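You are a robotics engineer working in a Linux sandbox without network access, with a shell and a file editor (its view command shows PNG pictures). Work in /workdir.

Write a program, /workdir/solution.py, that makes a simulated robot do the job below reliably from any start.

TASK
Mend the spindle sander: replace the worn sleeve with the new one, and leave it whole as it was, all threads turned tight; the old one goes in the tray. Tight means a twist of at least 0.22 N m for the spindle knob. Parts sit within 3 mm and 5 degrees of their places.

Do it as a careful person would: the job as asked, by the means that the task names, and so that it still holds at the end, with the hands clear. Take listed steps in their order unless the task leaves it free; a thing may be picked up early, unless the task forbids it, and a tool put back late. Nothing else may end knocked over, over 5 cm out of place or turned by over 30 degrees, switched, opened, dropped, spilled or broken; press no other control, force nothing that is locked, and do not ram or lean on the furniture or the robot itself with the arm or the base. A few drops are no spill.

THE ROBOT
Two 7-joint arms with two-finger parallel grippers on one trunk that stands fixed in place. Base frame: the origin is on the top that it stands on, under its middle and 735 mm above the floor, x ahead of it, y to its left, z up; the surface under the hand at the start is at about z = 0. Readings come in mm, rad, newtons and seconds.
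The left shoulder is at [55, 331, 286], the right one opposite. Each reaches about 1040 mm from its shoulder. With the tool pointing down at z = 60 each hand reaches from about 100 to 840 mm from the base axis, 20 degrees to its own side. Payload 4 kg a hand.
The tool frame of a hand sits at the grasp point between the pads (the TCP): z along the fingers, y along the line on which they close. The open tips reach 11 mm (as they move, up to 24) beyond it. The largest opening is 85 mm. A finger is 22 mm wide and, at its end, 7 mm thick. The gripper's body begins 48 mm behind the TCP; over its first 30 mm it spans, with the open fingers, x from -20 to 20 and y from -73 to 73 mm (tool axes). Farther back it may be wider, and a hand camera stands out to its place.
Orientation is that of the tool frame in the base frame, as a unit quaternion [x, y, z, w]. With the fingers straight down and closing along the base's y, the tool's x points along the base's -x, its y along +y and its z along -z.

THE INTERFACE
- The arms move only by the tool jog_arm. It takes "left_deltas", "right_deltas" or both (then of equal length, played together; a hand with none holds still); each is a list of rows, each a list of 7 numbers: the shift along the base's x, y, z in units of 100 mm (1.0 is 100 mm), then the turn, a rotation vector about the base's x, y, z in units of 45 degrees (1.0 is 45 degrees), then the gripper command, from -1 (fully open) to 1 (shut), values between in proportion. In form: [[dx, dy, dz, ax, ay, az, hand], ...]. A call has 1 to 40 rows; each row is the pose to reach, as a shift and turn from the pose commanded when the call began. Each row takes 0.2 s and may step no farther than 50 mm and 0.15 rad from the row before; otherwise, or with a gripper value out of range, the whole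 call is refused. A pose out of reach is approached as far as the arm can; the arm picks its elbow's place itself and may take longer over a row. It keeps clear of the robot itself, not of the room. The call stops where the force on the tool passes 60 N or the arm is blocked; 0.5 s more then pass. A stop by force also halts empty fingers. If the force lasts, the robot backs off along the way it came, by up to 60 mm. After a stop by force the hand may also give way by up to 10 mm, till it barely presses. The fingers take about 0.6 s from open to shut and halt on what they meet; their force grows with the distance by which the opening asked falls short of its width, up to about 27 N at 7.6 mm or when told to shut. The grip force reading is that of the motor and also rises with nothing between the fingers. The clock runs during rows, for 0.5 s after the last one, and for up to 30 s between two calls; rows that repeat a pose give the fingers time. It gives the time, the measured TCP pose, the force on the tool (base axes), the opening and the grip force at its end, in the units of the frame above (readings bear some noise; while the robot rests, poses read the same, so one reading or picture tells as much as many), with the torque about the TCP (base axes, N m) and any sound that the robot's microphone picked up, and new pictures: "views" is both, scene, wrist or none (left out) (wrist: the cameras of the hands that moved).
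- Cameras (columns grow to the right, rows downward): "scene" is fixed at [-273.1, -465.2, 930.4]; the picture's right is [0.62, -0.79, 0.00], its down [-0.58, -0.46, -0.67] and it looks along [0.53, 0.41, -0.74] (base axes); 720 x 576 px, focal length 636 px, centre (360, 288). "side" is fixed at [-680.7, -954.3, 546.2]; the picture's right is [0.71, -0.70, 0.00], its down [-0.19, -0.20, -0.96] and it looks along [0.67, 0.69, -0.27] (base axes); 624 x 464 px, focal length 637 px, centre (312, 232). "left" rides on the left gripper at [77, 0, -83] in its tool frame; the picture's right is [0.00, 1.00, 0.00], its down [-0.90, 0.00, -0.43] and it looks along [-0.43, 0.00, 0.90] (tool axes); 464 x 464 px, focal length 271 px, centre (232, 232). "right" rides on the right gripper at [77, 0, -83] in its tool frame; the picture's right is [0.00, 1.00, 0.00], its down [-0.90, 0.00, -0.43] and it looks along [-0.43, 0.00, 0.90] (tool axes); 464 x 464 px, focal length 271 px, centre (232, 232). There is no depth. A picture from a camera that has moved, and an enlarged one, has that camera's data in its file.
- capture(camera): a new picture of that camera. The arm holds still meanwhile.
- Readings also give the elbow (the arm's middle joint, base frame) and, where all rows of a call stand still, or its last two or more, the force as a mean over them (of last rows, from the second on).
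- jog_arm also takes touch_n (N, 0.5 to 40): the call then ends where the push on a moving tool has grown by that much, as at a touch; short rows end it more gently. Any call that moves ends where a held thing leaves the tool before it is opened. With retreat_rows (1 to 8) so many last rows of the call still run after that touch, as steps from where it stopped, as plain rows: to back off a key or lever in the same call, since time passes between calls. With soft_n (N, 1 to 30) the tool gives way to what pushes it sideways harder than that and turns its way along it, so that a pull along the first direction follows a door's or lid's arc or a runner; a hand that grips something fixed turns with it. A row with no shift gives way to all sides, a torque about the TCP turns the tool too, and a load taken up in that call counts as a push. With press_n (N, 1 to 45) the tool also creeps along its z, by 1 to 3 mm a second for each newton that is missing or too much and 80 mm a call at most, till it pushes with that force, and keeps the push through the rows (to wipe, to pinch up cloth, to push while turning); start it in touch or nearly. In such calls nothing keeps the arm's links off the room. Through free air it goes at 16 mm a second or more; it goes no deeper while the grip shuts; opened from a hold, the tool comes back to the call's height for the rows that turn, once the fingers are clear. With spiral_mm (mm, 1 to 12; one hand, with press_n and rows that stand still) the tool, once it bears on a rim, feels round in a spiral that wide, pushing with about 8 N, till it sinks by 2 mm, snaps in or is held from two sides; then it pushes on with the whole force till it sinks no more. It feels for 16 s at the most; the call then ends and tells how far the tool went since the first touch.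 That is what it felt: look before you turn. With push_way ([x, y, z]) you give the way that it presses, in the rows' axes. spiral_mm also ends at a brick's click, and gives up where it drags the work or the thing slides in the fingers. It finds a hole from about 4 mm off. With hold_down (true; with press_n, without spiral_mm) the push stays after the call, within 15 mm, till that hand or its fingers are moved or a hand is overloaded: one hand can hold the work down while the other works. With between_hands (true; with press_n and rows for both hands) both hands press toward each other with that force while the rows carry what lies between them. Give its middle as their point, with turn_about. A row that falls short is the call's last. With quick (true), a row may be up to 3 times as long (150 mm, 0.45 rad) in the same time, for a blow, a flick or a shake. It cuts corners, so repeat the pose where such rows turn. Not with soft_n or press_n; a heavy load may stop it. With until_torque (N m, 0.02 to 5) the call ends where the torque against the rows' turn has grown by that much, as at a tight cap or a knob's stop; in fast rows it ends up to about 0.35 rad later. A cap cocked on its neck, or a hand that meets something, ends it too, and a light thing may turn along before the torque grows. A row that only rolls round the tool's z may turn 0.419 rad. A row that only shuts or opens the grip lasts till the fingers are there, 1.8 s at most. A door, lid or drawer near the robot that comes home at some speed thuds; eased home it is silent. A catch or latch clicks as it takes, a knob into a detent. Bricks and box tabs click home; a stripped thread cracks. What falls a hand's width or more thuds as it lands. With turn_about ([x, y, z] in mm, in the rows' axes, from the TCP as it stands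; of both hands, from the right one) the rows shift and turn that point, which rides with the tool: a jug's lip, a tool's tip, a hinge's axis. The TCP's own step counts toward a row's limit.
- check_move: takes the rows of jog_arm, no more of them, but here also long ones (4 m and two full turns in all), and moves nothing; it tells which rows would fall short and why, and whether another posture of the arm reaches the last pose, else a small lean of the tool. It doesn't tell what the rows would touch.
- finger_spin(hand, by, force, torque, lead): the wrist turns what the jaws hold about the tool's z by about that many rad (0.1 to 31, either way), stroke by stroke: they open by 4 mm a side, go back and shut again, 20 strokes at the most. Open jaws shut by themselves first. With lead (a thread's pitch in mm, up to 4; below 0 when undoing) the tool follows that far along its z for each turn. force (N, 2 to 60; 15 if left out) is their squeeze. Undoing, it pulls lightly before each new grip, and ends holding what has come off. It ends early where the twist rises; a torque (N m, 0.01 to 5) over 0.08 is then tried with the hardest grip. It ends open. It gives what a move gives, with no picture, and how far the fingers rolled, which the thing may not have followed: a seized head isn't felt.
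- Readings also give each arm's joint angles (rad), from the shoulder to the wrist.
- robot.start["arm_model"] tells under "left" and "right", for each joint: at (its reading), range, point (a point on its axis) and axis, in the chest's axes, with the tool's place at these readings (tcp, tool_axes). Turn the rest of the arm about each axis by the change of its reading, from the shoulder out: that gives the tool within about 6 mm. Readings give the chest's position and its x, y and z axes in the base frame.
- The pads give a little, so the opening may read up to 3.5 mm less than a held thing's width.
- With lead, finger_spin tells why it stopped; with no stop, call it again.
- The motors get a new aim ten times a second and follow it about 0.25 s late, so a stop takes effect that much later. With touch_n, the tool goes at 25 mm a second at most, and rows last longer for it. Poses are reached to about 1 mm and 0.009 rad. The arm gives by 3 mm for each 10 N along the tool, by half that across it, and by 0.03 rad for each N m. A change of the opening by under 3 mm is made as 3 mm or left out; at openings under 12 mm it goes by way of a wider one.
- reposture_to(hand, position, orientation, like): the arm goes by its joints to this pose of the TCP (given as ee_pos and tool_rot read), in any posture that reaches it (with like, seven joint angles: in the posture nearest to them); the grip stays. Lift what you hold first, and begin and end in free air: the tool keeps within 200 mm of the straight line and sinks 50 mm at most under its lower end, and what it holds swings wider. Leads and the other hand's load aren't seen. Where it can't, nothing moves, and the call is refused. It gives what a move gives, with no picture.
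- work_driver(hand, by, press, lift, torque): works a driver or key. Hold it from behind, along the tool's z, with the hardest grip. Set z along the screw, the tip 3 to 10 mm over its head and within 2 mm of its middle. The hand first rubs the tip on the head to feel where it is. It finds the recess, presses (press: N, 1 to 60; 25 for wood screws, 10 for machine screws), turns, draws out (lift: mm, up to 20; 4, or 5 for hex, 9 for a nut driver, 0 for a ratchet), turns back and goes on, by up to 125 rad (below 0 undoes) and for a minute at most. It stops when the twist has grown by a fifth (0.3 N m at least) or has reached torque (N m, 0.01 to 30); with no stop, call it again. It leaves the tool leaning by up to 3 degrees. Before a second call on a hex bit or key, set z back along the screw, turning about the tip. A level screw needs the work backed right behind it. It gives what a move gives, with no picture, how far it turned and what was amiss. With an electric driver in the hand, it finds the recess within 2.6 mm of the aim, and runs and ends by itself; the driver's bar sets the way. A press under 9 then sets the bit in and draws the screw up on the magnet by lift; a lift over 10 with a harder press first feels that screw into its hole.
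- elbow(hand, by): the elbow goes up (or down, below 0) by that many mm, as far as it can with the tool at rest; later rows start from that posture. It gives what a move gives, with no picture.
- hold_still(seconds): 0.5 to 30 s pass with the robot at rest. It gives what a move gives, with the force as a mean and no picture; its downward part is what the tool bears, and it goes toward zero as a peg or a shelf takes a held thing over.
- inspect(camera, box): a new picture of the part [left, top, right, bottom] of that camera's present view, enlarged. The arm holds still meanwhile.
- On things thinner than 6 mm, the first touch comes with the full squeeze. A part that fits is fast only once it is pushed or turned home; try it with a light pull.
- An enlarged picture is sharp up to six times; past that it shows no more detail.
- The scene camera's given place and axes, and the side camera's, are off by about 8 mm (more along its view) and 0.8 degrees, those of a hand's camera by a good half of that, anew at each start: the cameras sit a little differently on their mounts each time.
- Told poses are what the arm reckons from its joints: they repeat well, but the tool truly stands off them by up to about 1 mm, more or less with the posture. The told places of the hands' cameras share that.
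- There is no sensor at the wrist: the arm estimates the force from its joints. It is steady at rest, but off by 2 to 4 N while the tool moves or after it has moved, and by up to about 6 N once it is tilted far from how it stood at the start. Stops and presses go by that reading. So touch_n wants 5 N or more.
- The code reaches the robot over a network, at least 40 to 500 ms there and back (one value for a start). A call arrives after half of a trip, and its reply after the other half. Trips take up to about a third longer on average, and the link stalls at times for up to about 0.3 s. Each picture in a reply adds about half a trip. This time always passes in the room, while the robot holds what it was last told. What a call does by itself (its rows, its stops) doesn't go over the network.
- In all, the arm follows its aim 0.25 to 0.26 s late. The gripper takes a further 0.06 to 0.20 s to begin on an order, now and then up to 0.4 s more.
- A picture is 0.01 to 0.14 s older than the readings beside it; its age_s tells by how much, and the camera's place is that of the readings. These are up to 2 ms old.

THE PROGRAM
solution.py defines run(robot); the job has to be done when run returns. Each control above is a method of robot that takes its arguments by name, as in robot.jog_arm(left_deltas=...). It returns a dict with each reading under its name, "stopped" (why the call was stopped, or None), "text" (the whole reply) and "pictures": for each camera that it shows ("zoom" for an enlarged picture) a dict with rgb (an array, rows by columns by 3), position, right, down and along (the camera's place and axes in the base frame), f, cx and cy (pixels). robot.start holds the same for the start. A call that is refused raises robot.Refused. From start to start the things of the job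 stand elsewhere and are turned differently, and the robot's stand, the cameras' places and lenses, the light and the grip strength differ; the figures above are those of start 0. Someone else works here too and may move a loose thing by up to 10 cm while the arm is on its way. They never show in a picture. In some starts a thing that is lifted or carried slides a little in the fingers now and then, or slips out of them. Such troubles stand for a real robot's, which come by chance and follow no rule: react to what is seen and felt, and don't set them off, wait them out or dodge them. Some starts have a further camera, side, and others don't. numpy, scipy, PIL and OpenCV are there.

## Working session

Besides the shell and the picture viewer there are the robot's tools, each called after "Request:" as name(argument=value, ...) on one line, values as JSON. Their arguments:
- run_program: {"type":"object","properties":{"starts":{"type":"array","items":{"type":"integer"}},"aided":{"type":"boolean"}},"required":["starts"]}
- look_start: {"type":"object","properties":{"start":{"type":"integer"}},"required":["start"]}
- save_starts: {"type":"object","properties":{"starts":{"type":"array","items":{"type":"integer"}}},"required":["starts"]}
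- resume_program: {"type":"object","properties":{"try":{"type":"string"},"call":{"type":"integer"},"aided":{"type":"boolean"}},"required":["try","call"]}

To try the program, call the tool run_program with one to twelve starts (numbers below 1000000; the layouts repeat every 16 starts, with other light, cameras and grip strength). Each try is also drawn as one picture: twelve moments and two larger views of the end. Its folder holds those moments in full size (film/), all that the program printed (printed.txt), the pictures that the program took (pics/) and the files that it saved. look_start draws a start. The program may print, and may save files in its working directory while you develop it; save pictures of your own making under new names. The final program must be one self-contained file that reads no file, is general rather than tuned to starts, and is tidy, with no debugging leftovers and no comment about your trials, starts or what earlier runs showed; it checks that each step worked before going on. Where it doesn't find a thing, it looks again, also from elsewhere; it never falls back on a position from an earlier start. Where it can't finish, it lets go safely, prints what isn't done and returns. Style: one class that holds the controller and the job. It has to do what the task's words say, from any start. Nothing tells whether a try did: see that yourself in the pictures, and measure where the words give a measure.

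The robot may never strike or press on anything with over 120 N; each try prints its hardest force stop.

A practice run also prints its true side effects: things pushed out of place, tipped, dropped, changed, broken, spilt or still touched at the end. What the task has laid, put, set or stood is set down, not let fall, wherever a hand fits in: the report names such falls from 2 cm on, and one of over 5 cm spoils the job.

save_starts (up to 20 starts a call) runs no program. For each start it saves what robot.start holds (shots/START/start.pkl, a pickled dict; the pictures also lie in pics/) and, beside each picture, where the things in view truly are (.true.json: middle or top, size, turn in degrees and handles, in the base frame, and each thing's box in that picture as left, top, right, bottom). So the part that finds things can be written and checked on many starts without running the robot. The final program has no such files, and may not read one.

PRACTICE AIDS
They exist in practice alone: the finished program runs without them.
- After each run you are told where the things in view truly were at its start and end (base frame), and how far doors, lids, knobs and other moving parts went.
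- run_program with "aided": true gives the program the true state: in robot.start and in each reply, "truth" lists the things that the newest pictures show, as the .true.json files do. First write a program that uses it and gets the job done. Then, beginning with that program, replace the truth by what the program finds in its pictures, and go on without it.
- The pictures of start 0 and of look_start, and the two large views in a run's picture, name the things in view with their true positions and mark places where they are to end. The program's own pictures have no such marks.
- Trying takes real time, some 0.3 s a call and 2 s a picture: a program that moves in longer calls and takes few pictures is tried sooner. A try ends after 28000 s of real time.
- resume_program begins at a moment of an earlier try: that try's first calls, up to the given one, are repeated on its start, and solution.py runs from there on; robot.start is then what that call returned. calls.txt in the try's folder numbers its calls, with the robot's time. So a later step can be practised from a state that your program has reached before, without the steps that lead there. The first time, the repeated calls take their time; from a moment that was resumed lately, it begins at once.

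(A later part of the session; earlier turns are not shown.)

```bash
cd /workdir; cat dev/job.py
```

```text
    # ------------------------------------------------------------------ taking

    def seat(self, name):
        return self.place["sander"] @ frame(THINGS[name]["seat"])

    def grasps(self, name, pose):
        """The (cost, tool pose) of the usual ways to take a standing thing."""
        yaws = {"guard": [0], "knob": range(0, 360, 36)}.get(name, range(0, 360, 15))
        options = [(abs(lean), pose @ frame(UP * THINGS[name]["grip"][0], yaw, DOWN @ rotation((0, np.radians(lean), 0))))
                   for lean in ((0, 15, -15, 28, -28) if "sleeve" in name else (0,)) for yaw in yaws]
        if name != "worn sleeve":
            return options
        outward = (self.locate("tray")[:3, 3] - SHOULDER) * (1, 1, 0)
        wanted = np.clip((np.linalg.norm(outward) - 500) / 310, 0, 0.48) * outward / np.linalg.norm(outward)
        return [(200 * np.linalg.norm(tool[:2, 2] - wanted[:2]), tool) for _, tool in options]

    def holds(self, name, pose):
        """The ways to take a thing that lies or is hard to get at, as (width, [(cost, tool pose), ...]) for each
        width between the pads. The cheapest are those that let the hand stand it up with the least lean."""
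        body = mapped(pose, skin(THINGS[name]["solids"], 8))
        level = 90 + np.degrees(np.arctan2(pose[2, 1], pose[2, 0]))
        around = np.arange(0, 180, 15) if abs(pose[2, 2]) > 0.96 else np.array([0, 22, -22])
        for width, across, sites in SITES[name]:
            lines = np.array([across] if across else [frame(yaw=yaw)[:3, 0] for yaw in level + around]) @ pose[:3, :3].T
            closings = [y for y in np.vstack([lines, -lines]) if abs(y[2]) < 0.5]
            shut, apart, options = skin(hand_solids(width)[:7], 6), hand_solids(width + PLAY), []
            for y, lean, site in itertools.product(closings, range(-54, 55, 9), mapped(pose, sites)):
                z = about(y, lean) @ (y * y[2] - UP) / np.sqrt(1 - y[2] ** 2)
                tool = frame(site, axes=np.c_[np.cross(y, z), y, z])
                depth = max((mapped(tool, shut)[:, 2].min() - self.support(site[None])[0] - 1.5) / z[2], 5)
                tool = shifted(tool, -depth * z)
                if depth < tip_reach(width) - 1 and gaps(local(tool, body)[None], apart, 5.0)[0] > 4:
                    cost = 0 if name == "worn sleeve" else self.awkwardness(name, pose, tool)
                    options.append((cost + abs(lean) / 4 + 60 * abs(y[2]) + depth / 2 + (site - pose[:3, 3]) @ z / 4, tool))
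            yield width, options

    @staticmethod
    def awkwardness(name, pose, tool):
        """The cost of righting the thing, so held, at once or halfway: the hand's lean, and more if the camera comes under it."""
        back, costs = -tool[:3, 2], []
        up = pose[:3, 2] * (1 if THINGS[name]["period"] else np.copysign(1, back @ pose[:3, 2]))
        angle = np.degrees(np.arccos(np.clip(back @ up, -1, 1)))
        for slant in [ROCKS_BACK[name]] + [slant for slant in HALFWAY.get(name, ()) if slant < tilt(pose) - 20]:
            underfoot = tool[:3, :3] @ (98, 0, -76) @ about(np.cross(up, back), min(slant, angle)) @ up < -10
            costs.append(max(180 - tilt(tool), angle - slant + 8) + 150 * (angle - slant > STEEPEST) + 60 * underfoot + 25 * bool(costs))
        return min(costs)

    def hover_over(self, name):
        """Brings the open hand before the thing; where room is short, with the fingers less open.
        Returns the grasp, the way back from it, and whether it is the usual one."""
        thing, pose = THINGS[name], self.locate(name)
        top = max(mapped(pose, thing["edges"][:, 0])[:, 2].max(), (SPINDLE_TOP - 5) * (name in self.fitted))
        ways = [(True, thing["grip"][1], self.grasps(name, pose))] if tilt(pose) < UPRIGHT else []
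        ways += [(False, *hold) for hold in self.holds(name, pose)] if name not in self.fitted else []
        for (play, least), (usual, width, options) in itertools.product(((PLAY, 2.5), (PLAY / 2, 0.5)), ways):
            def lead_in(grasp):
                return UP * (top + 50 - grasp[2, 3]) if usual else -60 * grasp[:3, 2]

            grasp = self.travel(options, width + play, lead_in, skip=[name], least=least)
            if grasp is not None:
                self.span = width
                return grasp, lead_in(grasp), usual
        if name not in self.fitted and not self.push_out(name) and name != "guard":
            self.move("guard", self.set_aside)
        raise InterruptedError(f"the hand has no way to the {name}")

    def push_out(self, name):
        """Pushes a thing that the fingers can't get round some way toward the open, with their tips, if they can."""
        body, solids = mapped(self.place[name], skin(THINGS[name]["solids"], 6)), self.obstacles(skip=[name])
        middle, spots, pushes = body.mean(0), np.array([spot for _, spot in self.free_spots(name)]).reshape(-1, 3), []
        low = body[body[:, 2] < body[:, 2].min() + 30] - middle
        for way in np.c_[circle(1, 24), np.zeros(24)]:
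            room = gaps(body + 12 * UP + np.outer((0, PUSH / 2, PUSH), way)[:, None], solids, 12.0)
            lane = low[np.abs(low @ np.cross(UP, way)) < 12] @ way
            if len(lane) and room.min() > room[0] - 1.5:
                tips = middle + way * (lane.min() - 19)
                tips[2] = max(self.support(np.array([tips, middle]))) + 7
                cost = 3 * np.linalg.norm((spots - middle - PUSH * way)[:, :2], axis=1).min(initial=200)
                for yaw, x, y in lattice(range(0, 360, 90), (-36, -18, 0, 18, 36), (-36, -18, 0, 18, 36)):
                    axes = rotation(np.radians((x, y, 0))) @ frame(yaw=yaw + np.degrees(np.arctan2(way[1], way[0])))[:3, :3] @ DOWN
                    tool = frame(tips + UP * np.hypot(x, y) / 8 - axes[:, 2] * tip_reach(NARROW), axes=axes)
                    pushes.append((cost + np.hypot(x, y) / 2, tool, shifted(tool, way * (PUSH + 7))))
        starts, ends = (np.reshape([push[side] for push in pushes], (-1, 4, 4)) for side in (1, 2))
        costs = self.prospects(ends, ends @ frame(-90 * UP), NARROW, [name])[0]
        start = self.travel([(push[0] + cost, push[1]) for push, cost in zip(pushes, costs)], NARROW, lambda tool: -60 * tool[:3, 2])
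        if start is not None:
            if not self.sink(start, way=-start[:3, 2]):
                self.play(line(self.aim, ends[np.abs(starts - start).sum((1, 2)).argmin()]), touch_n=FIRM[0])
            self.span = None
            self.forget(name)
            self.nudge(self.aim @ frame(-60 * UP))
        return start is not None

    def reach_for(self, name):
        """Brings the open fingers round the thing. Tells whether that is its usual grasp."""
        for _ in range(6):
            grasp, way, usual = self.hover_over(name)
            before = self.place[name]
            if self.confirm(name) > 8:
                continue
            turn = (heading(self.place[name] @ np.linalg.inv(before)) + 18) % 36 - 18
            grasp = shifted(turned(grasp, UP * np.radians(turn), before[:3, 3]), (self.place[name] - before)[:3, 3])
            self.nudge(shifted(grasp, way))
            if not self.sink(grasp, way=way / np.linalg.norm(way)) and self.confirm(name, GLIMPSED) < 4:
                return usual
            self.nudge(shifted(grasp, way))
        raise InterruptedError(f"the fingers didn't get round the {name}")

    def close_on(self, name):
        self.set_opening(self.span - THINGS[name].get("squeeze", self.span), bound=True)
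        if not max(self.span - 4, self.opening + 1.5) < self.reading["right_width"] < self.span + 4:
            self.set_opening(self.span + PLAY, bound=True)
            if name not in self.fitted:
                self.forget(name)
            raise InterruptedError(f"the fingers didn't close on the {name}")

    def pick_up(self, name):
        """Takes the thing as it stands or lies, and lifts it clear."""
        self.usual = self.reach_for(name)
        fitted = name in self.fitted
        if fitted and name == "knob":
            self.unscrew()
        else:
            self.close_on(name)
        pose = self.place.pop(name)
        if THINGS[name]["period"] == 0 and pose[:3, 2] @ self.aim[:3, 2] > 0:
            pose = pose @ frame(UP * THINGS[name]["height"], axes=DOWN)
        self.held, self.in_hand, self.sighted = name, np.linalg.inv(self.tool()) @ pose, None
        self.in_hand[1, 3] -= mapped(self.in_hand, UP * THINGS[name]["height"] / 2)[1]
        self.fitted.discard(name)
        self.gauge()
        self.rise((PIN_TOP if name == "guard" else SPINDLE_TOP) + 15 - pose[2, 3] if fitted else 25)

    def take(self, name):
        """Takes the thing; one that lies or is hard to get at is first stood up in the open, unless it goes to the tray."""
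        for _ in range(7):
            if self.held != name:
                self.pick_up(name)
            if self.usual or name == "worn sleeve":
                return
            self.stand_up(name)
        raise RuntimeError(f"the {name} can't be stood up")

    # ------------------------------------------------------------------ putting

    def carry_over(self, options, hover):
        """Brings the held thing over the first of the (cost, pose) places that the hand can serve, and returns that."""
        self.gauge()
        grip = np.linalg.inv(self.in_hand)
        goal = self.travel([(cost, pose @ grip) for cost, pose in options], lead_in=lambda _: UP * hover)
        if goal is None:
            raise InterruptedError(f"there is no way for the {self.held}")
        return goal @ self.in_hand

    def lower_onto(self, target, entry=None, touch=TOUCH):
        """Lowers the held thing toward the target pose until it touches. Tells how far above it that was."""
        self.gauge()
        goal = target @ np.linalg.inv(self.in_hand)
        self.nudge(shifted(goal, UP * (self.aim[2, 3] - goal[2, 3])))
        careful = [goal[2, 3]] + ([] if entry is None else [goal[2, 3] + entry - target[2, 3]])
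        self.sink(shifted(goal, -8 * UP), careful, touch=touch)
        return self.tool()[2, 3] - goal[2, 3]

    def let_go(self, target):
        """Leaves the held thing at the target, and tells how far from there it is seen afterwards."""
        name, self.held = self.held, None
        self.place[name] = target
        self.set_opening(self.span + PLAY, bound=True)
        top = max(mapped(target, THINGS[name]["edges"][:, 0])[:, 2].max(), SPINDLE_TOP * (name in self.fitted))
        self.withdraw(top + 50 - self.aim[2, 3])
        return self.confirm(name)

    def support(self, points):
        """The height of what lies under these points; till the sander is found, that of its plate."""
        if "sander" not in self.place:
            return np.full(len(points), PLATE_TOP)
        height = np.where(np.abs(local(self.place["sander"], points)[..., :2]).max(-1) < PLATE, PLATE_TOP, 0.0)
        if "tray" in self.place:
            inside = (np.abs(local(self.place["tray"], points)[..., :2]) < (69, 54)).all(-1)
            height = np.where(inside, TRAY_FLOOR, height)
        return height

    def free_spots(self, name):
        """The (cost, point) of the places with room for the thing and for the upright hand. Those on the plate,
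        near the spindle, in the open, and away from the bench's edge and from nooks out of reach are cheap."""
        sander, radius, on_plate = self.place["sander"], THINGS[name]["radius"], name not in ("guard", "washer")
        grid = lattice(np.arange(-180, 230, 15), np.arange(-255, 330, 15), [0])
        inset = PLATE - np.abs(grid[:, :2]).max(1)
        spots = mapped(sander, grid[(on_plate & (inset > radius + 12)) | (inset < -radius - 16)])
        spots[:, 2] = self.support(spots)
        solids = self.obstacles(skip=["sander", name]) + placed(sander, THINGS["sander"]["solids"][2:])
        room = np.min([distance(solid, spots + height * UP) for solid in solids for height in (20, 70, 110)], 0) - radius
        spots, room = spots[room > 0], room[room > 0]
        probes = np.array([frame(spot + 28 * UP, heading(sander) + yaw, DOWN) for spot in spots for yaw in range(0, 360, 90)])
        served = np.isfinite(self.prospects(probes, shifted(probes, 60 * UP), 60, [name])[0]).reshape(-1, 4).any(1)
        around = np.linalg.norm(spots[:, None] - spots, axis=-1) < 100
        costs = 0.2 * np.linalg.norm((spots - sander[:3, 3])[:, :2], axis=1) + 2 * np.maximum(45 - room, 0)
        costs += 100 * (around & ~served).sum(1) / around.sum(1) - 2 * spots[:, 2]
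        costs += np.maximum(THINGS[name]["size"] + 30 + BENCH[0] - local(sander, spots)[:, 0], 0)
        return list(itertools.compress(zip(costs, spots), served & (room > 12)))

    def waiting_places(self, name):
        """The (cost, pose) of places where the thing can wait out of the way."""
        guard, options = name == "guard", []
        busy = [pose[:3, 3] for other, pose in self.place.items() if other not in {"sander", "leaflet", *self.fitted}]
        for cost, spot in self.free_spots(name):
            for yaw in (0, -45, -90, -135) if guard else [0]:
                pose = frame(spot, heading(self.place["sander"]) + yaw)
                ends = mapped(pose, [(0, 0, 0), (-66 * guard, 0, 0)])
                near = np.linalg.norm((ends[:, None] - [self.place["sander"][:3, 3], *busy])[..., :2], axis=-1).min(0)
                wanted = [130 * guard] + [175 if guard else 115] * len(busy)
                options.append((cost + 0.6 * abs(yaw) + np.maximum(wanted - near, 0).sum(), pose))
        options = sorted(options, key=lambda option: option[0])
        return options[:300] if guard else self.any_way_round(options[:40], 45)

    @staticmethod
    def any_way_round(options, step):
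        return [(cost, turned(pose, UP * np.radians(yaw), pose[:3, 3])) for cost, pose in options for yaw in range(0, 360, step)]

    def set_down(self, options):
        name, target = self.held, self.carry_over(options, 25)
        if abs(self.lower_onto(target)) > 5:
            raise InterruptedError(f"the {name} didn't come to rest")
        if tilt(target) < ROCKS_BACK[name] + 1:
            target = frame((*target[:2, 3], self.support(target[None, :3, 3])[0]), heading(target))
        self.let_go(target)

    def set_aside(self, name):
        self.set_down(self.waiting_places(name))

    def grounded(self, axes):
        """The pose of the held thing, so turned, with its footprint round the origin and it or the fingers just down."""
        pose = frame(axes=axes)
        points = mapped(pose, THINGS[self.held]["edges"][:, 0])
        fingers = mapped(pose @ np.linalg.inv(self.in_hand), skin(hand_solids(self.span)[:6], 16))
        foot = points[points[:, 2] < points[:, 2].min() + PLATE_TOP]
        return shifted(pose, -np.r_[(foot.min(0) + foot.max(0))[:2] / 2, min(foot[:, 2].min(), fingers[:, 2].min() - 1)])

    def stand_up(self, name):
        """Sets the held thing down in the open: upright, or nearly so, or else so that it can be stood up next."""
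        grip, lying = np.linalg.inv(self.in_hand), (self.tool() @ self.in_hand)[:3, :3]
        pivots = [self.aim[:3, 1], -self.aim[:3, 1]] if tilt(lying) > 120 else [np.cross(lying[:, 2], UP)]
        ways = [(0, np.eye(3)), (15, about(np.cross(grip[:3, 2], -UP), min(ROCKS_BACK[name], 180 - tilt(grip)))), (140, lying)]
        ways += [(80, about(pivot, tilt(lying) - slant) @ lying) for slant in HALFWAY.get(name, ()) for pivot in pivots
                 if slant < tilt(lying) - 20]
        spots, options = sorted(self.free_spots(name), key=lambda spot: spot[0]), []
        places = self.any_way_round([(cost / 3, frame(spot)) for cost, spot in spots[::len(spots) // 50 + 1]], 24)
        for extra, axes in ways:
            lean = 180 - tilt(axes @ grip[:3, :3])
            if lean < STEEPEST + 1 and sum(cost < extra + 60 for cost, _ in options) < 20:
                options += [(extra + 3 * max(lean - 45, 0) + cost, pose) for cost, pose in self.handy(name, self.grounded(axes), places)]
        self.set_down(options)

    def handy(self, name, rest, places):
        """The (cost, pose) of the held thing, resting so, at those of the (cost, place) where the hand can set it
        down, get away from it and take it again."""
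        own, places = np.array([cost for cost, _ in places]), np.reshape([place for _, place in places], (-1, 4, 4))
        goals = places @ rest @ np.linalg.inv(self.in_hand)
        fit = gaps(mapped(places @ rest, skin(THINGS[name]["solids"], 12)) + 12 * UP, self.obstacles()) > 9
        fit[fit] = self.prospects(goals[fit], shifted(goals[fit], 25 * UP))[0] < np.inf
        fit[fit] = self.prospects(goals[fit], goals[fit] @ frame(-60 * UP), self.span + PLAY)[0] < np.inf
        if tilt(rest) < ROCKS_BACK[name] + 1:
            width, ways = THINGS[name]["grip"][1], self.grasps(name, frame(rest[:3, 3] * (1, 1, 0), heading(rest)))[:24:3]
        else:
            width, ways = min(self.holds(name, rest), key=lambda hold: min((cost for cost, _ in hold[1]), default=np.inf))
        costs = np.full(len(places), np.inf)
        for cost, tool in sorted(ways, key=lambda way: way[0])[:72:min(len(ways) // 16 + 1, 4)]:
            todo = fit & (costs > cost + 60)
            goals = places[todo] @ tool
            costs[todo] = np.minimum(costs[todo], cost + self.prospects(goals, goals @ frame(-60 * UP), width + PLAY)[0])
        return list(itertools.compress(zip(own + costs, places @ rest), costs < np.inf))

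    def in_tray(self, name):
        middle = local(self.locate("tray"), mapped(self.locate(name), UP * THINGS[name]["height"] / 2))
        return bool((np.abs(middle) < (50, 36, TRAY_FLOOR + 42)).all())

    def put_in_tray(self, name):
        axes = (self.tool() @ self.in_hand)[:3, :3]
        standing = tilt(axes) < 30
        rest = frame() if standing else self.grounded(axes)
        for _ in range(4):
            tray = self.locate("tray")
            spots = lattice((-34, 0, 34), (-20, 0, 20), [TRAY_FLOOR]) * (1 if standing else (0.3, 0.3, 1))
            options = [(np.linalg.norm(mapped(tray, spot) - SHOULDER) / 10 + np.hypot(*spot[:2]) / 4, tray @ frame(spot)) for spot in spots]
            target = self.carry_over([(cost, pose @ rest) for cost, pose in self.any_way_round(options, 15)], 50)
            if self.confirm("tray") < 6:
                if abs(self.lower_onto(target, entry=35)) < 4:
                    self.let_go(target)
                    if self.in_tray(name):
                        return
                    break
                self.rise(50)
        raise InterruptedError("the worn sleeve didn't come to rest in the tray")

    def fit(self, name):
        """Puts the held thing on the spindle or, the guard, on its pins. Where it sticks, it is lifted off and tried
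        a little turned, and then a little to the sides."""
        seat, entry = self.seat(name), THINGS[name]["entry"]
        options = [(0, seat)] if name == "guard" else self.any_way_round([(0, seat)], 15)
        target = self.carry_over(options, (PIN_TOP if name == "guard" else SPINDLE_TOP) + 15 - seat[2, 3])
        entered = entry - seat[2, 3] + (1.3 if "sleeve" in name else -8)
        for miss in OFFSETS:
            short = self.lower_onto(shifted(target, (*miss, 0)), entry)
            for touch in FIRM:
                if 2.5 < short < entered:
                    short = self.lower_onto(shifted(target, (*miss, 0)), touch=touch)
            if abs(short) < 2.5:
                self.fitted.add(name)
                if self.let_go(target) < 3 or np.linalg.norm((self.locate(name) - seat)[:3, 3]) < 3:
                    return
                break
            self.rise(max(entry + 7 - seat[2, 3] - short, 7))
            if name != "guard":
                target = target @ frame(yaw=-13 * np.sign(self.reading["right_joint angles"][6]))
        raise InterruptedError(f"the {name} didn't go on")

    # ------------------------------------------------------------------ the knob

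    def turn_path(self, start, degrees, rate, lead=0.0):
        """Poses that turn the tool round the spindle, rising by lead for each turn to the left."""
        upright = start[2, 2] < -0.99998
        count = int(np.radians(abs(degrees)) / (rate if upright else min(rate, ROW_TURN))) + 1
        return [shifted(turned(start, UP * np.radians(angle), self.place["sander"][:3, 3]), UP * lead * angle / 360)
                for angle in degrees * np.arange(count + 1) / count]

    def free_turn(self, way):
        """How far the wrist can roll that way from here, in whole steps of the knob's lobes."""
        solids, posture, degrees = self.obstacles(), self.angles()[None], 0
        least = min(15, self.arm_gaps(self.kinematics(posture)[1], solids)[0] - 3)
        for pose in self.turn_path(self.aim, way * 288, np.radians(18.5))[1:]:
            posture, slack = self.solve(pose[None], posture, free=np.ones(7))
            if slack[0] < 0 or self.arm_gaps(self.kinematics(posture)[1], solids)[0] < least:
                break
            degrees = way * (heading(pose) - heading(self.aim)) % 360
        return way * 36 * int((degrees + 1) // 36)

    def feel_axis(self):
        """The gripped knob pulls the hand to the spindle along the line of the pads; that corrects the sander's place."""
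        across = self.aim[:3, 1] * (1, 1, 0)
        shift = 0.4 * np.clip((self.tool() - self.aim)[:3, 3] @ across, -2, 2) * across
        for name in ("sander", *self.fitted):
            self.place[name] = shifted(self.place[name], shift)

    def regrip(self, way):
        """Opens, rolls back against the way of the work (with none, to mid range) and takes the knob anew."""
        if self.opening == 0:
            self.set_opening(self.span + PLAY, bound=True)
        knob, yaw = self.place["knob"], heading(self.aim[:3, :3] @ DOWN)
        start = frame(knob[:3, 3] + UP * THINGS["knob"]["grip"][0], yaw - (yaw - heading(knob) + 18) % 36 + 18, DOWN)
        self.play(line(self.aim, start), bound=True)
        back = self.free_turn(-way) if way else 36 * round((self.free_turn(1) + self.free_turn(-1)) / 72)
        path = self.turn_path(start, back, ROLL_RATE)
        if self.play(path + path[-1:], bound=True):
            raise InterruptedError("the wrist was stopped")
        self.close_on("knob")
        self.feel_axis()

    def stroke(self, way, rate=ROLL_RATE, **options):
        """Turns the gripped knob as far as the wrist goes. Tells whether it was stopped."""
        start, degrees = self.aim, self.free_turn(way)
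        stopped = self.play(self.turn_path(start, degrees, rate, PITCH), bound=True, **options)
        if stopped:
            degrees = way * ((way * (heading(self.tool()) - heading(start)) + 20) % 360 - 20)
        self.place["knob"] = shifted(self.place["knob"], UP * PITCH * degrees / 360) @ frame(yaw=degrees)
        return stopped

    def on_thread(self):
        """Tries the gripped knob with a light pull."""
        start, height = self.aim, self.tool()[2, 3]
        self.play([shifted(start, 5 * UP)] * 3, bound=True)
        if self.tool()[2, 3] - height > 2.8:
            self.place["knob"] = shifted(self.place["knob"], UP * (self.tool()[2, 3] - height))
            return False
        self.play([start] * 2, bound=True)
        return True

    def unscrew(self):
        for _ in range(14):
            self.regrip(1)
            if self.stroke(1):
                raise InterruptedError("the knob was stopped")
            if not self.on_thread():
                return
            self.feel_axis()
        raise RuntimeError("the knob doesn't come off")

    def screw_on(self, name):
        top = shifted(self.seat(name), UP * (THINGS[name]["entry"] - self.seat(name)[2, 3]))
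        grip = np.linalg.inv(self.in_hand)
        options = [(abs(heading((pose @ grip)[:3, :3] @ DOWN)), pose) for _, pose in self.any_way_round([(0, top)], 15)]
        for miss in OFFSETS:
            target = self.carry_over(options, 16)
            if abs(self.lower_onto(shifted(target, (*miss, 0)))) < 2.5:
                self.place[name] = target
                try:
                    self.play([shifted(self.aim, -1.5 * UP)], bound=True)
                    self.stroke(-1)
                    self.play([shifted(self.aim, 1.5 * UP)], bound=True)
                    caught = self.on_thread()
                finally:
                    pose = self.place.pop(name)
                if caught:
                    self.held, self.place[name] = None, pose
                    self.fitted.add(name)
                    return self.run_down()
            self.rise(12)
        raise InterruptedError("the knob didn't take the thread")

    def run_down(self):
        """Turns the knob down its thread to the collar, and tight."""
        seat_height = self.seat("knob")[2, 3]
        for _ in range(16):
            left = self.place["knob"][2, 3] - seat_height
            self.regrip(-1)
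            stopped = self.stroke(-1, ROLL_RATE / 2 if left < 2 else ROLL_RATE, until_torque=0.3)
            if stopped and self.place["knob"][2, 3] - seat_height < 1.2:
                break
        else:
            raise RuntimeError("the knob doesn't run down to its seat")
        self.regrip(0)
        stops = 0
        for _ in range(8):
            self.reading = self.robot.finger_spin(hand="right", by=1.2, force=20, lead=PITCH, torque=TIGHT)
            self.aim, self.opening = self.tool(), self.reading["right_width"]
            stops = stops + 1 if "torque asked" in (self.reading["stopped"] or "") else 0
            if stops == 2:
                self.place["knob"] = self.seat("knob")
                return self.rise(45)
        raise RuntimeError("the knob doesn't come tight")

    # ------------------------------------------------------------------ the job

    def park_left(self):
        if np.abs(self.angles("left")[:6] - PARKED).max() > 0.3:
            self.swing(self.route(np.r_[PARKED, np.clip(self.angles("left")[6], -2.7, 2.7)], "left") or [], "left")

    def move(self, name, put):
        """Takes the thing and puts it somewhere, beginning anew when that goes amiss."""
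        self.visited = []
        for _ in range(7):
            try:
                if name == "worn sleeve" and not self.held and self.in_tray(name):
                    return None
                self.take(name)
                return put(name)
            except (InterruptedError, self.robot.Refused) as error:
                trouble = error
            with contextlib.suppress(InterruptedError):
                self.back_off()
        raise RuntimeError(trouble)

    def back_off(self):
        if not self.held and self.span:
            self.set_opening(self.span + PLAY)
        self.withdraw(45)

    def give_up(self):
        """Sets down what the hand holds and takes the hand clear."""
        with contextlib.suppress(InterruptedError):
            if self.held:
                self.stand_up(self.held)
        with contextlib.suppress(InterruptedError):
            if self.held:
                self.sink(shifted(self.aim, -UP * self.aim[2, 3]))
        self.held = None
        self.back_off()

    def run(self):
        steps = [(f"take the {name} off", name, self.set_aside) for name in ("guard", "knob", "collar", "washer")]
        steps += [("put the worn sleeve in the tray", "worn sleeve", self.put_in_tray)]
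        steps += [(f"put the {name} on", name, self.screw_on if name == "knob" else self.fit)
                  for name in ("new sleeve", "washer", "collar", "knob", "guard")]
        try:
            self.survey()
            while steps:
                self.move(*steps[0][1:])
                steps.pop(0)
        except (RuntimeError, InterruptedError, self.robot.Refused) as error:
            print(f"Stopped, because {error}. Not done: {'; '.join(step[0] for step in steps)}.")
            self.give_up()
        self.withdraw(80)


def run(robot):
    SanderMender(robot).run()
```

Request:
run_program(starts=[3005,3006,3007,3008])

```text
start 3005: the program ran to its end; ended at 724 s after 315 calls; force stops 0; side effects: none; picture: runs/047_start3005/film.png
truly, at the start (base frame, mm): new sleeve middle [110.0, -177.0, 37.0], turned 98.0 degrees; drum washer middle [186.0, 32.0, 116.0], turned -97.0 degrees; brass collar middle [186.0, 32.0, 127.0], turned -97.0 degrees; spindle guard middle [218.0, 29.0, 101.0], turned -97.0 degrees; spindle knob middle [186.0, 32.0, 147.0], turned -97.0 degrees; worn sleeve middle [186.0, 32.0, 73.0], turned -97.0 degrees; worn tray top [268.0, 259.0, 6.0], turned -97.0 degrees; tray middle [268.0, 259.0, 18.0], turned -97.0 degrees; leaflet middle [281.0, -319.0, 133.0], turned -99.0 degrees
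truly, at the end (base frame, mm): new sleeve middle [186.0, 32.0, 73.0], turned 92.0 degrees; drum washer middle [186.0, 32.0, 116.0], turned -142.0 degrees; brass collar middle [186.0, 32.0, 127.0], turned -52.0 degrees; spindle guard middle [219.0, 29.0, 101.0], turned -97.0 degrees; spindle knob middle [186.0, 32.0, 147.0], turned 37.0 degrees; worn sleeve middle [267.0, 259.0, 43.0], turned -96.0 degrees; worn tray top [268.0, 259.0, 6.0], turned -97.0 degrees; tray middle [268.0, 259.0, 18.0], turned -97.0 degrees; leaflet middle [281.0, -319.0, 133.0], turned -99.0 degrees

start 3006: the program ran to its end; ended at 754 s after 322 calls; force stops 0; side effects: none; picture: runs/047_start3006/film.png
truly, at the start (base frame, mm): new sleeve middle [41.0, -91.0, 37.0], turned -12.0 degrees; drum washer middle [186.0, 32.0, 116.0], turned -97.0 degrees; brass collar middle [186.0, 32.0, 127.0], turned -97.0 degrees; spindle guard middle [218.0, 29.0, 101.0], turned -97.0 degrees; spindle knob middle [186.0, 32.0, 147.0], turned -97.0 degrees; worn sleeve middle [186.0, 32.0, 73.0], turned -97.0 degrees; worn tray top [268.0, 259.0, 6.0], turned -97.0 degrees; leaflet middle [277.0, -323.0, 133.0], turned -93.0 degrees; tray middle [268.0, 259.0, 18.0], turned -97.0 degrees
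truly, at the end (base frame, mm): new sleeve middle [187.0, 32.0, 73.0], turned -139.0 degrees; drum washer middle [186.0, 33.0, 116.0], turned 159.0 degrees; brass collar middle [187.0, 33.0, 127.0], turned -112.0 degrees; spindle guard middle [218.0, 28.0, 101.0], turned -97.0 degrees; spindle knob middle [186.0, 32.0, 147.0], turned 46.0 degrees; worn sleeve middle [268.0, 260.0, 43.0], turned -96.0 degrees; worn tray top [268.0, 259.0, 6.0], turned -97.0 degrees; tray middle [268.0, 259.0, 18.0], turned -97.0 degrees; leaflet middle [277.0, -323.0, 133.0], turned -93.0 degrees

start 3007: the program ran to its end; ended at 697 s after 326 calls; force stops 0; side effects: none; picture: runs/047_start3007/film.png
truly, at the start (base frame, mm): new sleeve middle [24.0, -105.0, 37.0], turned -111.0 degrees; drum washer middle [186.0, 132.0, 116.0], turned -97.0 degrees; brass collar middle [186.0, 132.0, 127.0], turned -97.0 degrees; spindle guard middle [218.0, 129.0, 101.0], turned -97.0 degrees; spindle knob middle [186.0, 132.0, 147.0], turned -97.0 degrees; worn sleeve middle [186.0, 132.0, 73.0], turned -97.0 degrees; worn tray top [268.0, 359.0, 6.0], turned -97.0 degrees; leaflet middle [292.0, -222.0, 133.0], turned -97.0 degrees; tray middle [268.0, 359.0, 18.0], turned -97.0 degrees
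truly, at the end (base frame, mm): new sleeve middle [187.0, 132.0, 73.0], turned 70.0 degrees; drum washer middle [186.0, 132.0, 116.0], turned 173.0 degrees; brass collar middle [186.0, 133.0, 127.0], turned 173.0 degrees; spindle guard middle [218.0, 128.0, 101.0], turned -96.0 degrees; spindle knob middle [186.0, 132.0, 147.0], turned 149.0 degrees; worn sleeve middle [268.0, 359.0, 43.0], turned -96.0 degrees; worn tray top [268.0, 359.0, 6.0], turned -97.0 degrees; tray middle [268.0, 359.0, 18.0], turned -97.0 degrees; leaflet middle [292.0, -222.0, 133.0], turned -97.0 degrees

start 3008: the program ran to its end; ended at 683 s after 320 calls; force stops 0; side effects: none; picture: runs/047_start3008/film.png
truly, at the start (base frame, mm): new sleeve middle [59.0, -134.0, 37.0], turned -141.0 degrees; drum washer middle [186.0, 32.0, 116.0], turned -97.0 degrees; brass collar middle [186.0, 32.0, 127.0], turned -97.0 degrees; spindle guard middle [218.0, 29.0, 101.0], turned -97.0 degrees; spindle knob middle [186.0, 32.0, 147.0], turned -97.0 degrees; worn sleeve middle [186.0, 32.0, 73.0], turned -97.0 degrees; worn tray top [268.0, 259.0, 6.0], turned -97.0 degrees; leaflet middle [292.0, -322.0, 133.0], turned -97.0 degrees; tray middle [268.0, 259.0, 18.0], turned -97.0 degrees
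truly, at the end (base frame, mm): new sleeve middle [186.0, 31.0, 73.0], turned -132.0 degrees; drum washer middle [186.0, 33.0, 116.0], turned -142.0 degrees; brass collar middle [187.0, 32.0, 127.0], turned -51.0 degrees; spindle guard middle [218.0, 29.0, 101.0], turned -97.0 degrees; spindle knob middle [186.0, 32.0, 147.0], turned 145.0 degrees; worn sleeve middle [267.0, 259.0, 43.0], turned -126.0 degrees; worn tray top [268.0, 259.0, 6.0], turned -97.0 degrees; tray middle [268.0, 259.0, 18.0], turned -97.0 degrees; leaflet middle [292.0, -322.0, 133.0], turned -97.0 degrees
```

```bash
cd /workdir; cat dev/geo.py dev/shapes.py dev/consts.py
```

```text
import contextlib
import itertools

import cv2
import numpy as np
from scipy.spatial.transform import Rotation

UP = np.array([0.0, 0.0, 1.0])
DOWN = np.diag([-1.0, 1.0, -1.0])


def rotation(vector):
    return cv2.Rodrigues(np.asarray(vector, float))[0]


def about(axis, degrees):
    return rotation(axis / (np.linalg.norm(axis) + 1e-9) * np.radians(degrees))


def turn_between(a, b):
    """The rotation vector that takes the orientation of pose a to that of pose b."""
    return Rotation.from_matrix(b[..., :3, :3] @ a[..., :3, :3].swapaxes(-1, -2)).as_rotvec()


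def frame(origin=(0, 0, 0), yaw=0.0, axes=np.eye(3)):
    pose = np.eye(4)
    pose[:3, :3] = rotation(UP * np.radians(yaw)) @ axes
    pose[:3, 3] = origin
    return pose


def mapped(pose, points):
    """The points, moved by the pose or by each of a stack of poses."""
    return np.asarray(points, float) @ pose[..., :3, :3].swapaxes(-1, -2) + (pose[:, None] if pose.ndim > 2 else pose)[..., :3, 3]


def local(pose, points):
    return (np.asarray(points, float) - pose[:3, 3]) @ pose[:3, :3]


def shifted(pose, shift):
    return frame(shift) @ pose


def turned(pose, vector, pivot):
    return frame(pivot, axes=rotation(vector)) @ frame(-np.asarray(pivot, float)) @ pose


def line(start, end):
    """Poses in short steps on the straight way from start to end."""
    shift, turn = (end - start)[:3, 3], turn_between(start, end)
    count = int(max(np.linalg.norm(shift) / ROW_SHIFT, np.linalg.norm(turn) / ROW_TURN)) + 1
    return [shifted(turned(start, turn * share, start[:3, 3]), shift * share) for share in np.arange(1, count + 1) / count]


def heading(pose):
    return np.degrees(np.arctan2(pose[1, 0], pose[0, 0]))


def tilt(pose):
    return np.degrees(np.arccos(np.clip(pose[2, 2], -1, 1)))


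def circle(radius, corners=40, lobe=0.0, centre=(0, 0), arc=(0, 360)):
    angle = np.radians(np.linspace(*arc, corners, endpoint=arc[1] - arc[0] < 360))
    return np.c_[np.cos(angle), np.sin(angle)] * (radius + lobe * np.cos(5 * angle))[:, None] + centre


def rectangle(x0, x1, y0, y1):
    return np.array([[x0, y0], [x1, y0], [x1, y1], [x0, y1]], float)


def block(x0, x1, y0, y1, z0, z1):
    """A solid is (round, pose, half sizes): a box, or a cylinder along its z."""
    low, high = np.array([x0, y0, z0], float), np.array([x1, y1, z1], float)
    return False, frame((low + high) / 2), np.abs(high - low) / 2


def rod(radius, start, end):
    start, end = np.array(start, float), np.array(end, float)
    length = np.linalg.norm(end - start)
    z = (end - start) / length
    x = np.cross(z, np.eye(3)[np.argmin(np.abs(z))])
    x /= np.linalg.norm(x)
    return True, frame((start + end) / 2, axes=np.c_[x, np.cross(z, x), z]), np.array([radius, radius, length / 2])


def post(radius, z0, z1, x=0.0, y=0.0):
    return rod(radius, (x, y, z0), (x, y, z1))


def placed(pose, solids):
    return [(is_round, pose @ own, half) for is_round, own, half in solids]


def distance(solid, points):
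    is_round, pose, half = solid
    p = np.abs(local(pose, points))
    gap = np.stack([np.hypot(p[..., 0], p[..., 1]), p[..., 2]], -1) - half[1:] if is_round else p - half
    return np.linalg.norm(np.maximum(gap, 0), axis=-1) + np.minimum(gap.max(-1), 0)


def gaps(clouds, solids, most=25.0):
    """For each cloud of points its least distance from the solids, up to most."""
    gap, middle = np.full(len(clouds), most), clouds.mean(1)
    spread = np.linalg.norm(clouds - middle[:, None], axis=-1).max(1)
    for solid in solids:
        near = distance(solid, middle) - spread < gap
        if near.any():
            gap[near] = np.minimum(gap[near], distance(solid, clouds[near]).min(1))
    return gap


def hidden(solids, points, eye, grow=0.0):
    """Which of the points lie behind any of the solids, seen from the eye."""
    is_round, poses, half = (np.array(part) for part in zip(*solids))
    half = half[:, None] + grow
    start = (eye - poses[:, None, :3, 3]) @ poses[:, :3, :3]
    ray = (points - eye) @ poses[:, :3, :3] + 1e-9
    a, b = (-half - start) / ray, (half - start) / ray
    enter, leave = np.minimum(a, b).max(-1), np.maximum(a, b).min(-1)
    square = (ray[..., :2] ** 2).sum(-1)
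    middle = -(ray * start)[..., :2].sum(-1) / square
    root = np.sqrt(np.maximum(middle ** 2 - ((start[..., :2] ** 2).sum(-1) - half[..., 0] ** 2) / square, 0))
    root[~is_round] = np.inf
    enter, leave = np.maximum(enter, middle - root), np.minimum(leave, middle + root)
    return ((enter < leave) & (enter < 0.98) & (leave > 0)).any(0)


def skin(solids, step):
    """Points that cover the surface of the solids."""
    points = []
    for is_round, pose, half in solids:
        grid = np.stack(np.meshgrid(*[np.linspace(-1, 1, int(2 * h / step) + 2) for h in half]), -1).reshape(-1, 3)
        grid = grid[np.abs(grid).max(1) > 0.999]
        if is_round:
            grid[:, :2] *= (np.abs(grid[:, :2]).max(1) / (np.hypot(*grid[:, :2].T) + 1e-9))[:, None]
        points.append(mapped(pose, grid * half))
    return np.vstack(points)


def edges(outline, z0, z1, step=3.0, hole=False):
    """Samples on the edges of an upright prism; a row is point, tangent and the normals of the two faces."""
    corner = np.c_[outline, np.zeros(len(outline))]
    side = np.roll(corner, -1, 0) - corner
    length = np.linalg.norm(side, axis=1)
    along = side / length[:, None]
    normal = np.cross(along, UP) * (-1 if hole else 1)
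    rows = []
    for i in range(len(corner)):
        count = max(1, round(length[i] / step))
        for share in (np.arange(count) + 0.5) / count:
            point = corner[i] + share * side[i]
            rows.append([point + UP * z1, along[i], UP, normal[i]])
            rows.append([point + UP * z0, along[i], -UP, normal[i]])
        count = 0 if hole else int((z1 - z0) / step)
        for share in (np.arange(count) + 0.5) / max(count, 1):
            rows.append([corner[i] + UP * (z0 + share * (z1 - z0)), UP, normal[i - 1], normal[i]])
    return np.array(rows)


def carried(pose, rows):
    """Edge samples, moved by the pose."""
    rows = rows @ pose[:3, :3].T
    rows[:, 0] += pose[:3, 3]
    return rows


def lattice(*ranges):
    return np.stack(np.meshgrid(*ranges, indexing="ij"), -1).reshape(-1, len(ranges)).astype(float)


def project(view, camera, points):
    p = local(camera, points)
    return p[..., :2] / np.maximum(p[..., 2:], 1.0) * view["f"] + view["centre"]


def in_picture(view, pixels):
    return ((pixels > 4) & (pixels < np.array(view["image"].shape[1::-1]) - 5)).all(-1)


def trace(view, camera, rows):
    """Where the edge samples lie in the picture, and there the directions along the edge and out of the thing."""
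    pixels = project(view, camera, rows[:, 0])
    along = project(view, camera, rows[:, 0] + 0.1 * rows[:, 1]) - pixels
    along /= np.linalg.norm(along, axis=1, keepdims=True) + 1e-9
    across = along[:, ::-1] * (-1, 1)
    outward = project(view, camera, rows[:, 0] + 0.1 * (rows[:, 2] + rows[:, 3])) - pixels
    return pixels, along, across * np.copysign(1, (outward * across).sum(1, keepdims=True))


def sample(image, pixels):
    flat = pixels.reshape(-1, 2).astype(np.float32)
    count = len(flat)
    grid = np.resize(flat, (count // 500 + 1, 500, 2))
    values = cv2.remap(image, grid, None, cv2.INTER_LINEAR, borderMode=cv2.BORDER_REPLICATE)
    return values.reshape(-1, *image.shape[2:])[:count].reshape(*pixels.shape[:-1], *image.shape[2:])


def nearest_edges(view, pixels, along, across, reach):
    """The picture's best edge within reach across each pixel, and whether there is one."""
    steps = np.arange(-reach - 1, reach + 1.1, 0.5)
    line = pixels[:, None] + steps[:, None] * across[:, None]
    profile = sum(sample(view["image"], line + side * along[:, None]) for side in (-1, 0, 1)) / 3
    slope, steps = np.linalg.norm(profile[:, 2:] - profile[:, :-2], axis=-1), steps[1:-1]
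    best = np.argmax((slope * np.exp(-0.5 * (steps / reach) ** 2))[:, 1:-1], axis=1) + 1
    before, peak, after = (slope[np.arange(len(best)), best + side] for side in (-1, 0, 1))
    offset = steps[best] + np.clip(0.25 * (before - after) / np.minimum(before - 2 * peak + after, -1e-6), -0.5, 0.5)
    return pixels + across * offset[:, None], (peak > FAINT_EDGE) & (peak >= np.maximum(before, after))


def ring(radius, bore, height):
    return {"solids": [post(radius, 0, height)], "radius": radius, "height": height, "size": max(2 * radius, height), "period": 0,
            "edges": np.vstack([edges(circle(radius), 0, height), edges(circle(bore, 24), 0, height, hole=True)])}


def hand_solids(opening):
    """The gripper in its tool frame; the first seven solids are those that its camera can see."""
    half, tip = opening / 2, tip_reach(opening)
    fingers = [block(-x, x, side * (half + y0), side * (half + y1), tip - z0, tip - z1) for side in (-1, 1)
               for x, y0, y1, z0, z1 in ((11, 0, 7, 38, 0), (11, 7, 13, 38, 5), (19, 1, 33, 66, 38))]
    knuckles = [block(-19, 19, side * half * 0.75, side * half, -48, -28) for side in (-1, 1)]
    return fingers + [block(-19, 19, -72, 72, -98, -48), post(39, -200, -92), block(-56, -30, -19, 19, -116, -74),
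                      block(58, 98, -14, 14, -122, -76), block(36, 84, -46, 46, -162, -136)] + knuckles


def tip_reach(opening):
    return 24 - 57 * (1 - np.sqrt(1 - ((opening / 2 - 6) / 57) ** 2))


# Each thing has its own frame, with z up from its foot. The sander's is on the bench under the spindle,
# with x toward the guard's pins. "grip" is the TCP's height over the foot and the width between the pads.
# "squeeze" is how much farther the fingers shut on a thing that their full force would press out of round.
PLATE, PLATE_TOP, DRUM_TOP, SPINDLE_TOP, PIN_TOP, PINS, TRAY_FLOOR = 104.5, 32.0, 112.0, 144.0, 52.0, 64.0, 6.0
BENCH = (-228.0, 256.0, -620.0, 520.0)
PITCH = 1.5
BOARD = frame((-96, 0, 0), axes=rotation((0, -np.radians(59), 0)))
ROOF = np.vstack([[[6.2, -25], [6.2, 25]], circle(20, 6, centre=(-70, 5), arc=(90, 180)), circle(20, 6, centre=(-70, -5), arc=(180, 270))])
SLEEVE = {**ring(21.2, 19, 74.2), "grip": (69, 41), "squeeze": 4, "seat": (0, 0, 36), "entry": DRUM_TOP - 2}
THINGS = {
    "sander": {
        "solids": [block(-PLATE, PLATE, -PLATE, PLATE, 0, PLATE_TOP), block(*BENCH, -60, 0), post(18.5, PLATE_TOP, DRUM_TOP),
                   post(6, DRUM_TOP, SPINDLE_TOP), post(26, PLATE_TOP, 36), block(PINS - 3, PINS + 3, -15, 15, 0, PIN_TOP),
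                   block(BENCH[1], 600, -2000, 2000, -60, 2000)],
        "edges": edges(rectangle(-PLATE, PLATE, -PLATE, PLATE), PLATE_TOP - 1, PLATE_TOP, 5)[::2]},
    "guard": {
        "solids": [block(-66, 6, -25, 25, 134, 137), block(-5, 5, -25, 25, 28, 134), block(-26, 26, -25, 25, 0, 28),
                   post(25, 134, 137, x=-65), block(-80, -5, -18, 18, 118, 134)],
        "edges": np.vstack([edges(ROOF, 134, 137), edges(rectangle(-5, 5, -25, 25), 28, 134, 5),
                            edges(rectangle(-26, 26, -25, 25), 0, 28, 5)]),
        "grip": (118, 50), "seat": (PINS, 0, PLATE_TOP), "entry": PIN_TOP, "radius": 36, "height": 137, "size": 137, "period": 360},
    "knob": {
        "solids": [post(20, 14, 26), post(11, 0, 14)],
        "edges": np.vstack([edges(circle(17.75, 60, lobe=2.9), 14.3, 25.7), edges(circle(11, 24), 0, 14)]),
        "grip": (31, 39), "seat": (0, 0, 134), "entry": SPINDLE_TOP - 1, "radius": 20, "height": 26, "size": 40, "period": 72},
    "collar": {**ring(12.8, 6.6, 14.2), "grip": (25.3, 26), "seat": (0, 0, 120), "entry": SPINDLE_TOP},
    "washer": {**ring(23, 6.6, 8.3), "grip": (22.7, 46), "seat": (0, 0, 112), "entry": SPINDLE_TOP},
    "worn sleeve": SLEEVE,
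    "new sleeve": SLEEVE,
    "tray": {
        "solids": [block(-75, 75, -60, 60, 0, TRAY_FLOOR), block(-75, -69, -60, 60, 0, 35), block(69, 75, -60, 60, 0, 35),
                   block(-75, 75, -60, -54, 0, 35), block(-75, 75, 54, 60, 0, 35)],
        "edges": np.vstack([edges(rectangle(-75, 75, -60, 60), 0, 35, 6),
                            edges(rectangle(-69, 69, -54, 54), TRAY_FLOOR, 35, 6, hole=True)]),
        "height": 35, "size": 150, "period": 180},
    "leaflet": {
        "solids": placed(BOARD, [block(0, 309, -210, 210, -12, 0)]) + [block(-10, 96, -210, 210, 0, 130)],
        "edges": carried(BOARD, edges(rectangle(0, 309, -210, 210), -1, 0, 10)[::2]),
        "height": 265, "size": 420, "period": 360},
}
WHOLE = {"solids": THINGS["sander"]["solids"] + placed(frame(THINGS["guard"]["seat"]), THINGS["guard"]["solids"]) + [post(23, 36, 160)],
         "edges": np.vstack([THINGS["sander"]["edges"], carried(frame(THINGS["guard"]["seat"]), THINGS["guard"]["edges"])])}

# A colour is a range of log(red / green), log(blue / green) and log(green).
STEEL = ((-0.08, -0.22, -1.1), (0.11, 0.05, 0.2))
YELLOW = ((0.08, -4.0, -1.6), (0.45, -0.56, 0.2))
COLOURS = {"guard": YELLOW, "collar": YELLOW, "washer": STEEL, "leaflet": STEEL,
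           "knob": ((-0.1, -0.25, -5.0), (0.14, 0.1, -0.95)), "new sleeve": ((0.45, -0.9, -4.0), (4.0, 0.15, 0.2)),
           "worn sleeve": ((0.04, -0.4, -1.5), (0.17, -0.17, -0.5)), "tray": ((0.05, -0.45, -0.7), (0.17, -0.2, 0.2))}
COLOUR_FRINGE = np.array([0.06, 0.08, 0.25], np.float32)
FAINT_EDGE, CLEAR_EDGE = 0.018, 0.1

# How a thing can come to rest: turns about its own z, then about its y, in degrees. The first is upright.
RESTS = {"guard": [(0, 0), (0, -64.5), (0, 90), (0, 100.4), (90, 90), (-90, 90), (0, 180)],
         "knob": [(0, 0), (0, 180), (18, 54.5), (54, 54.5), (18, 90), (54, 90)],
         "collar": [(0, 0), (0, 90)], "worn sleeve": [(0, 0), (0, 90)], "new sleeve": [(0, 0), (0, 90)]}
# How far from upright a thing may be let go and still rocks back onto its foot, in degrees.
ROCKS_BACK = {"guard": 14, "knob": 16, "collar": 30, "washer": 20, "new sleeve": 15, "worn sleeve": 15}
# The slants at which a thing can be laid on the way to standing up, in degrees.
HALFWAY = {"guard": [90], "knob": [54.5, 105]}
# The robot's own mast and the feet of its arms. The arms keep in front of the mast.
STAND = [post(54, 0, 50, x=10), post(45, 50, 100, x=10), block(-125, 72, -30, 30, 88, 122),
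         rod(22, (-15, 0, 115), (-175, 0, 900)), post(52, 0, 340, 60, 330), post(52, 0, 340, 60, -330),
         *placed(frame((-15, 0, 115), axes=rotation((0, -0.2, 0))), [block(-900, 0, -15, 15, -100, 900)])]
# Where else the pads may take a thing: the width, the line on which they close (None for any across its z), the points.
BY_ITS_ENDS = (74, (0, 0, 1), [(0, 0, 37)])
SITES = {"guard": [(50, (0, 1, 0), [(0, 0, 55), (0, 0, 85), (0, 0, 112), (-25, 0, 132), (-55, 0, 132)]),
                   (10, (1, 0, 0), lattice([0], (-10, 10), (55, 80)))],
         "knob": [(39, None, [(0, 0, 19), (0, 0, 15)])], "collar": [(26, None, [(0, 0, 7)]), (14, (0, 0, 1), [(0, 0, 7)])],
         "washer": [(46, None, [(0, 0, 6.5)])], "worn sleeve": [(41, None, [(0, 0, 37)]), BY_ITS_ENDS],
         "new sleeve": [(41, None, [(0, 0, 17), (0, 0, 57)]), BY_ITS_ENDS]}
SHOULDER = np.array([60.0, -330.0, 286.0])
HOME, SWIVEL = np.array([1.1, 0.3, 0, 1.4, 0, 1.4, 0]), np.array([0.7, 0, 1, 0, 0, 0, 0])
PARKED = (-1.0, 0.04, 0, 1.36, 0, 1.74)
LEVERS = np.array([550, 600, 400, 500, 330, 330, 100])
JOINT_MARGIN = np.array([0.2, 0.2, 0.2, 0.09, 0.2, 0.1, 0.25])
LINK_RADIUS = 48.0
MARGIN, ROOMY = 12.0, 25.0
ROW_SHIFT, ROW_TURN, ROLL_RATE = 12.0, 0.13, 0.2
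PLAY, NARROW, PUSH = 19.0, 14.0, 35.0
TIGHT = 0.45
OFFSETS = [(0, 0), (0, 0), (2, 0), (-2, 0), (0, 2), (0, -2)]
TOUCH, FIRM = 7.0, (14.0, 14.0, 20.0)
SEEN, GLIMPSED = 0.5, 0.4
UPRIGHT, STEEPEST = 8.0, 72.0
OVERHEAD = 240.0
MOUNT_SPREAD = (9, 9, 0, 0, 0, 3, 5, 5, 5, 0.5, 0.5, 0.5)
FIRST_LOOKS = [(260, 50, 400), (220, 90, 440), (260, -60, 430), (200, 20, 440), (260, 50, 400)]
RING = [((20, 40, 300), -90), ((-20, -110, 330), -150), ((-10, 0, 290), -180), ((0, 0, 300), -255), ((10, 120, 340), -150), ((60, 0, 300), 0)]
WIDE_RING = [((60, 250, 280), -60), ((-20, 230, 300), -180), ((110, -20, 300), -250), ((100, -60, 330), 60), ((-60, -130, 330), -270)]
```

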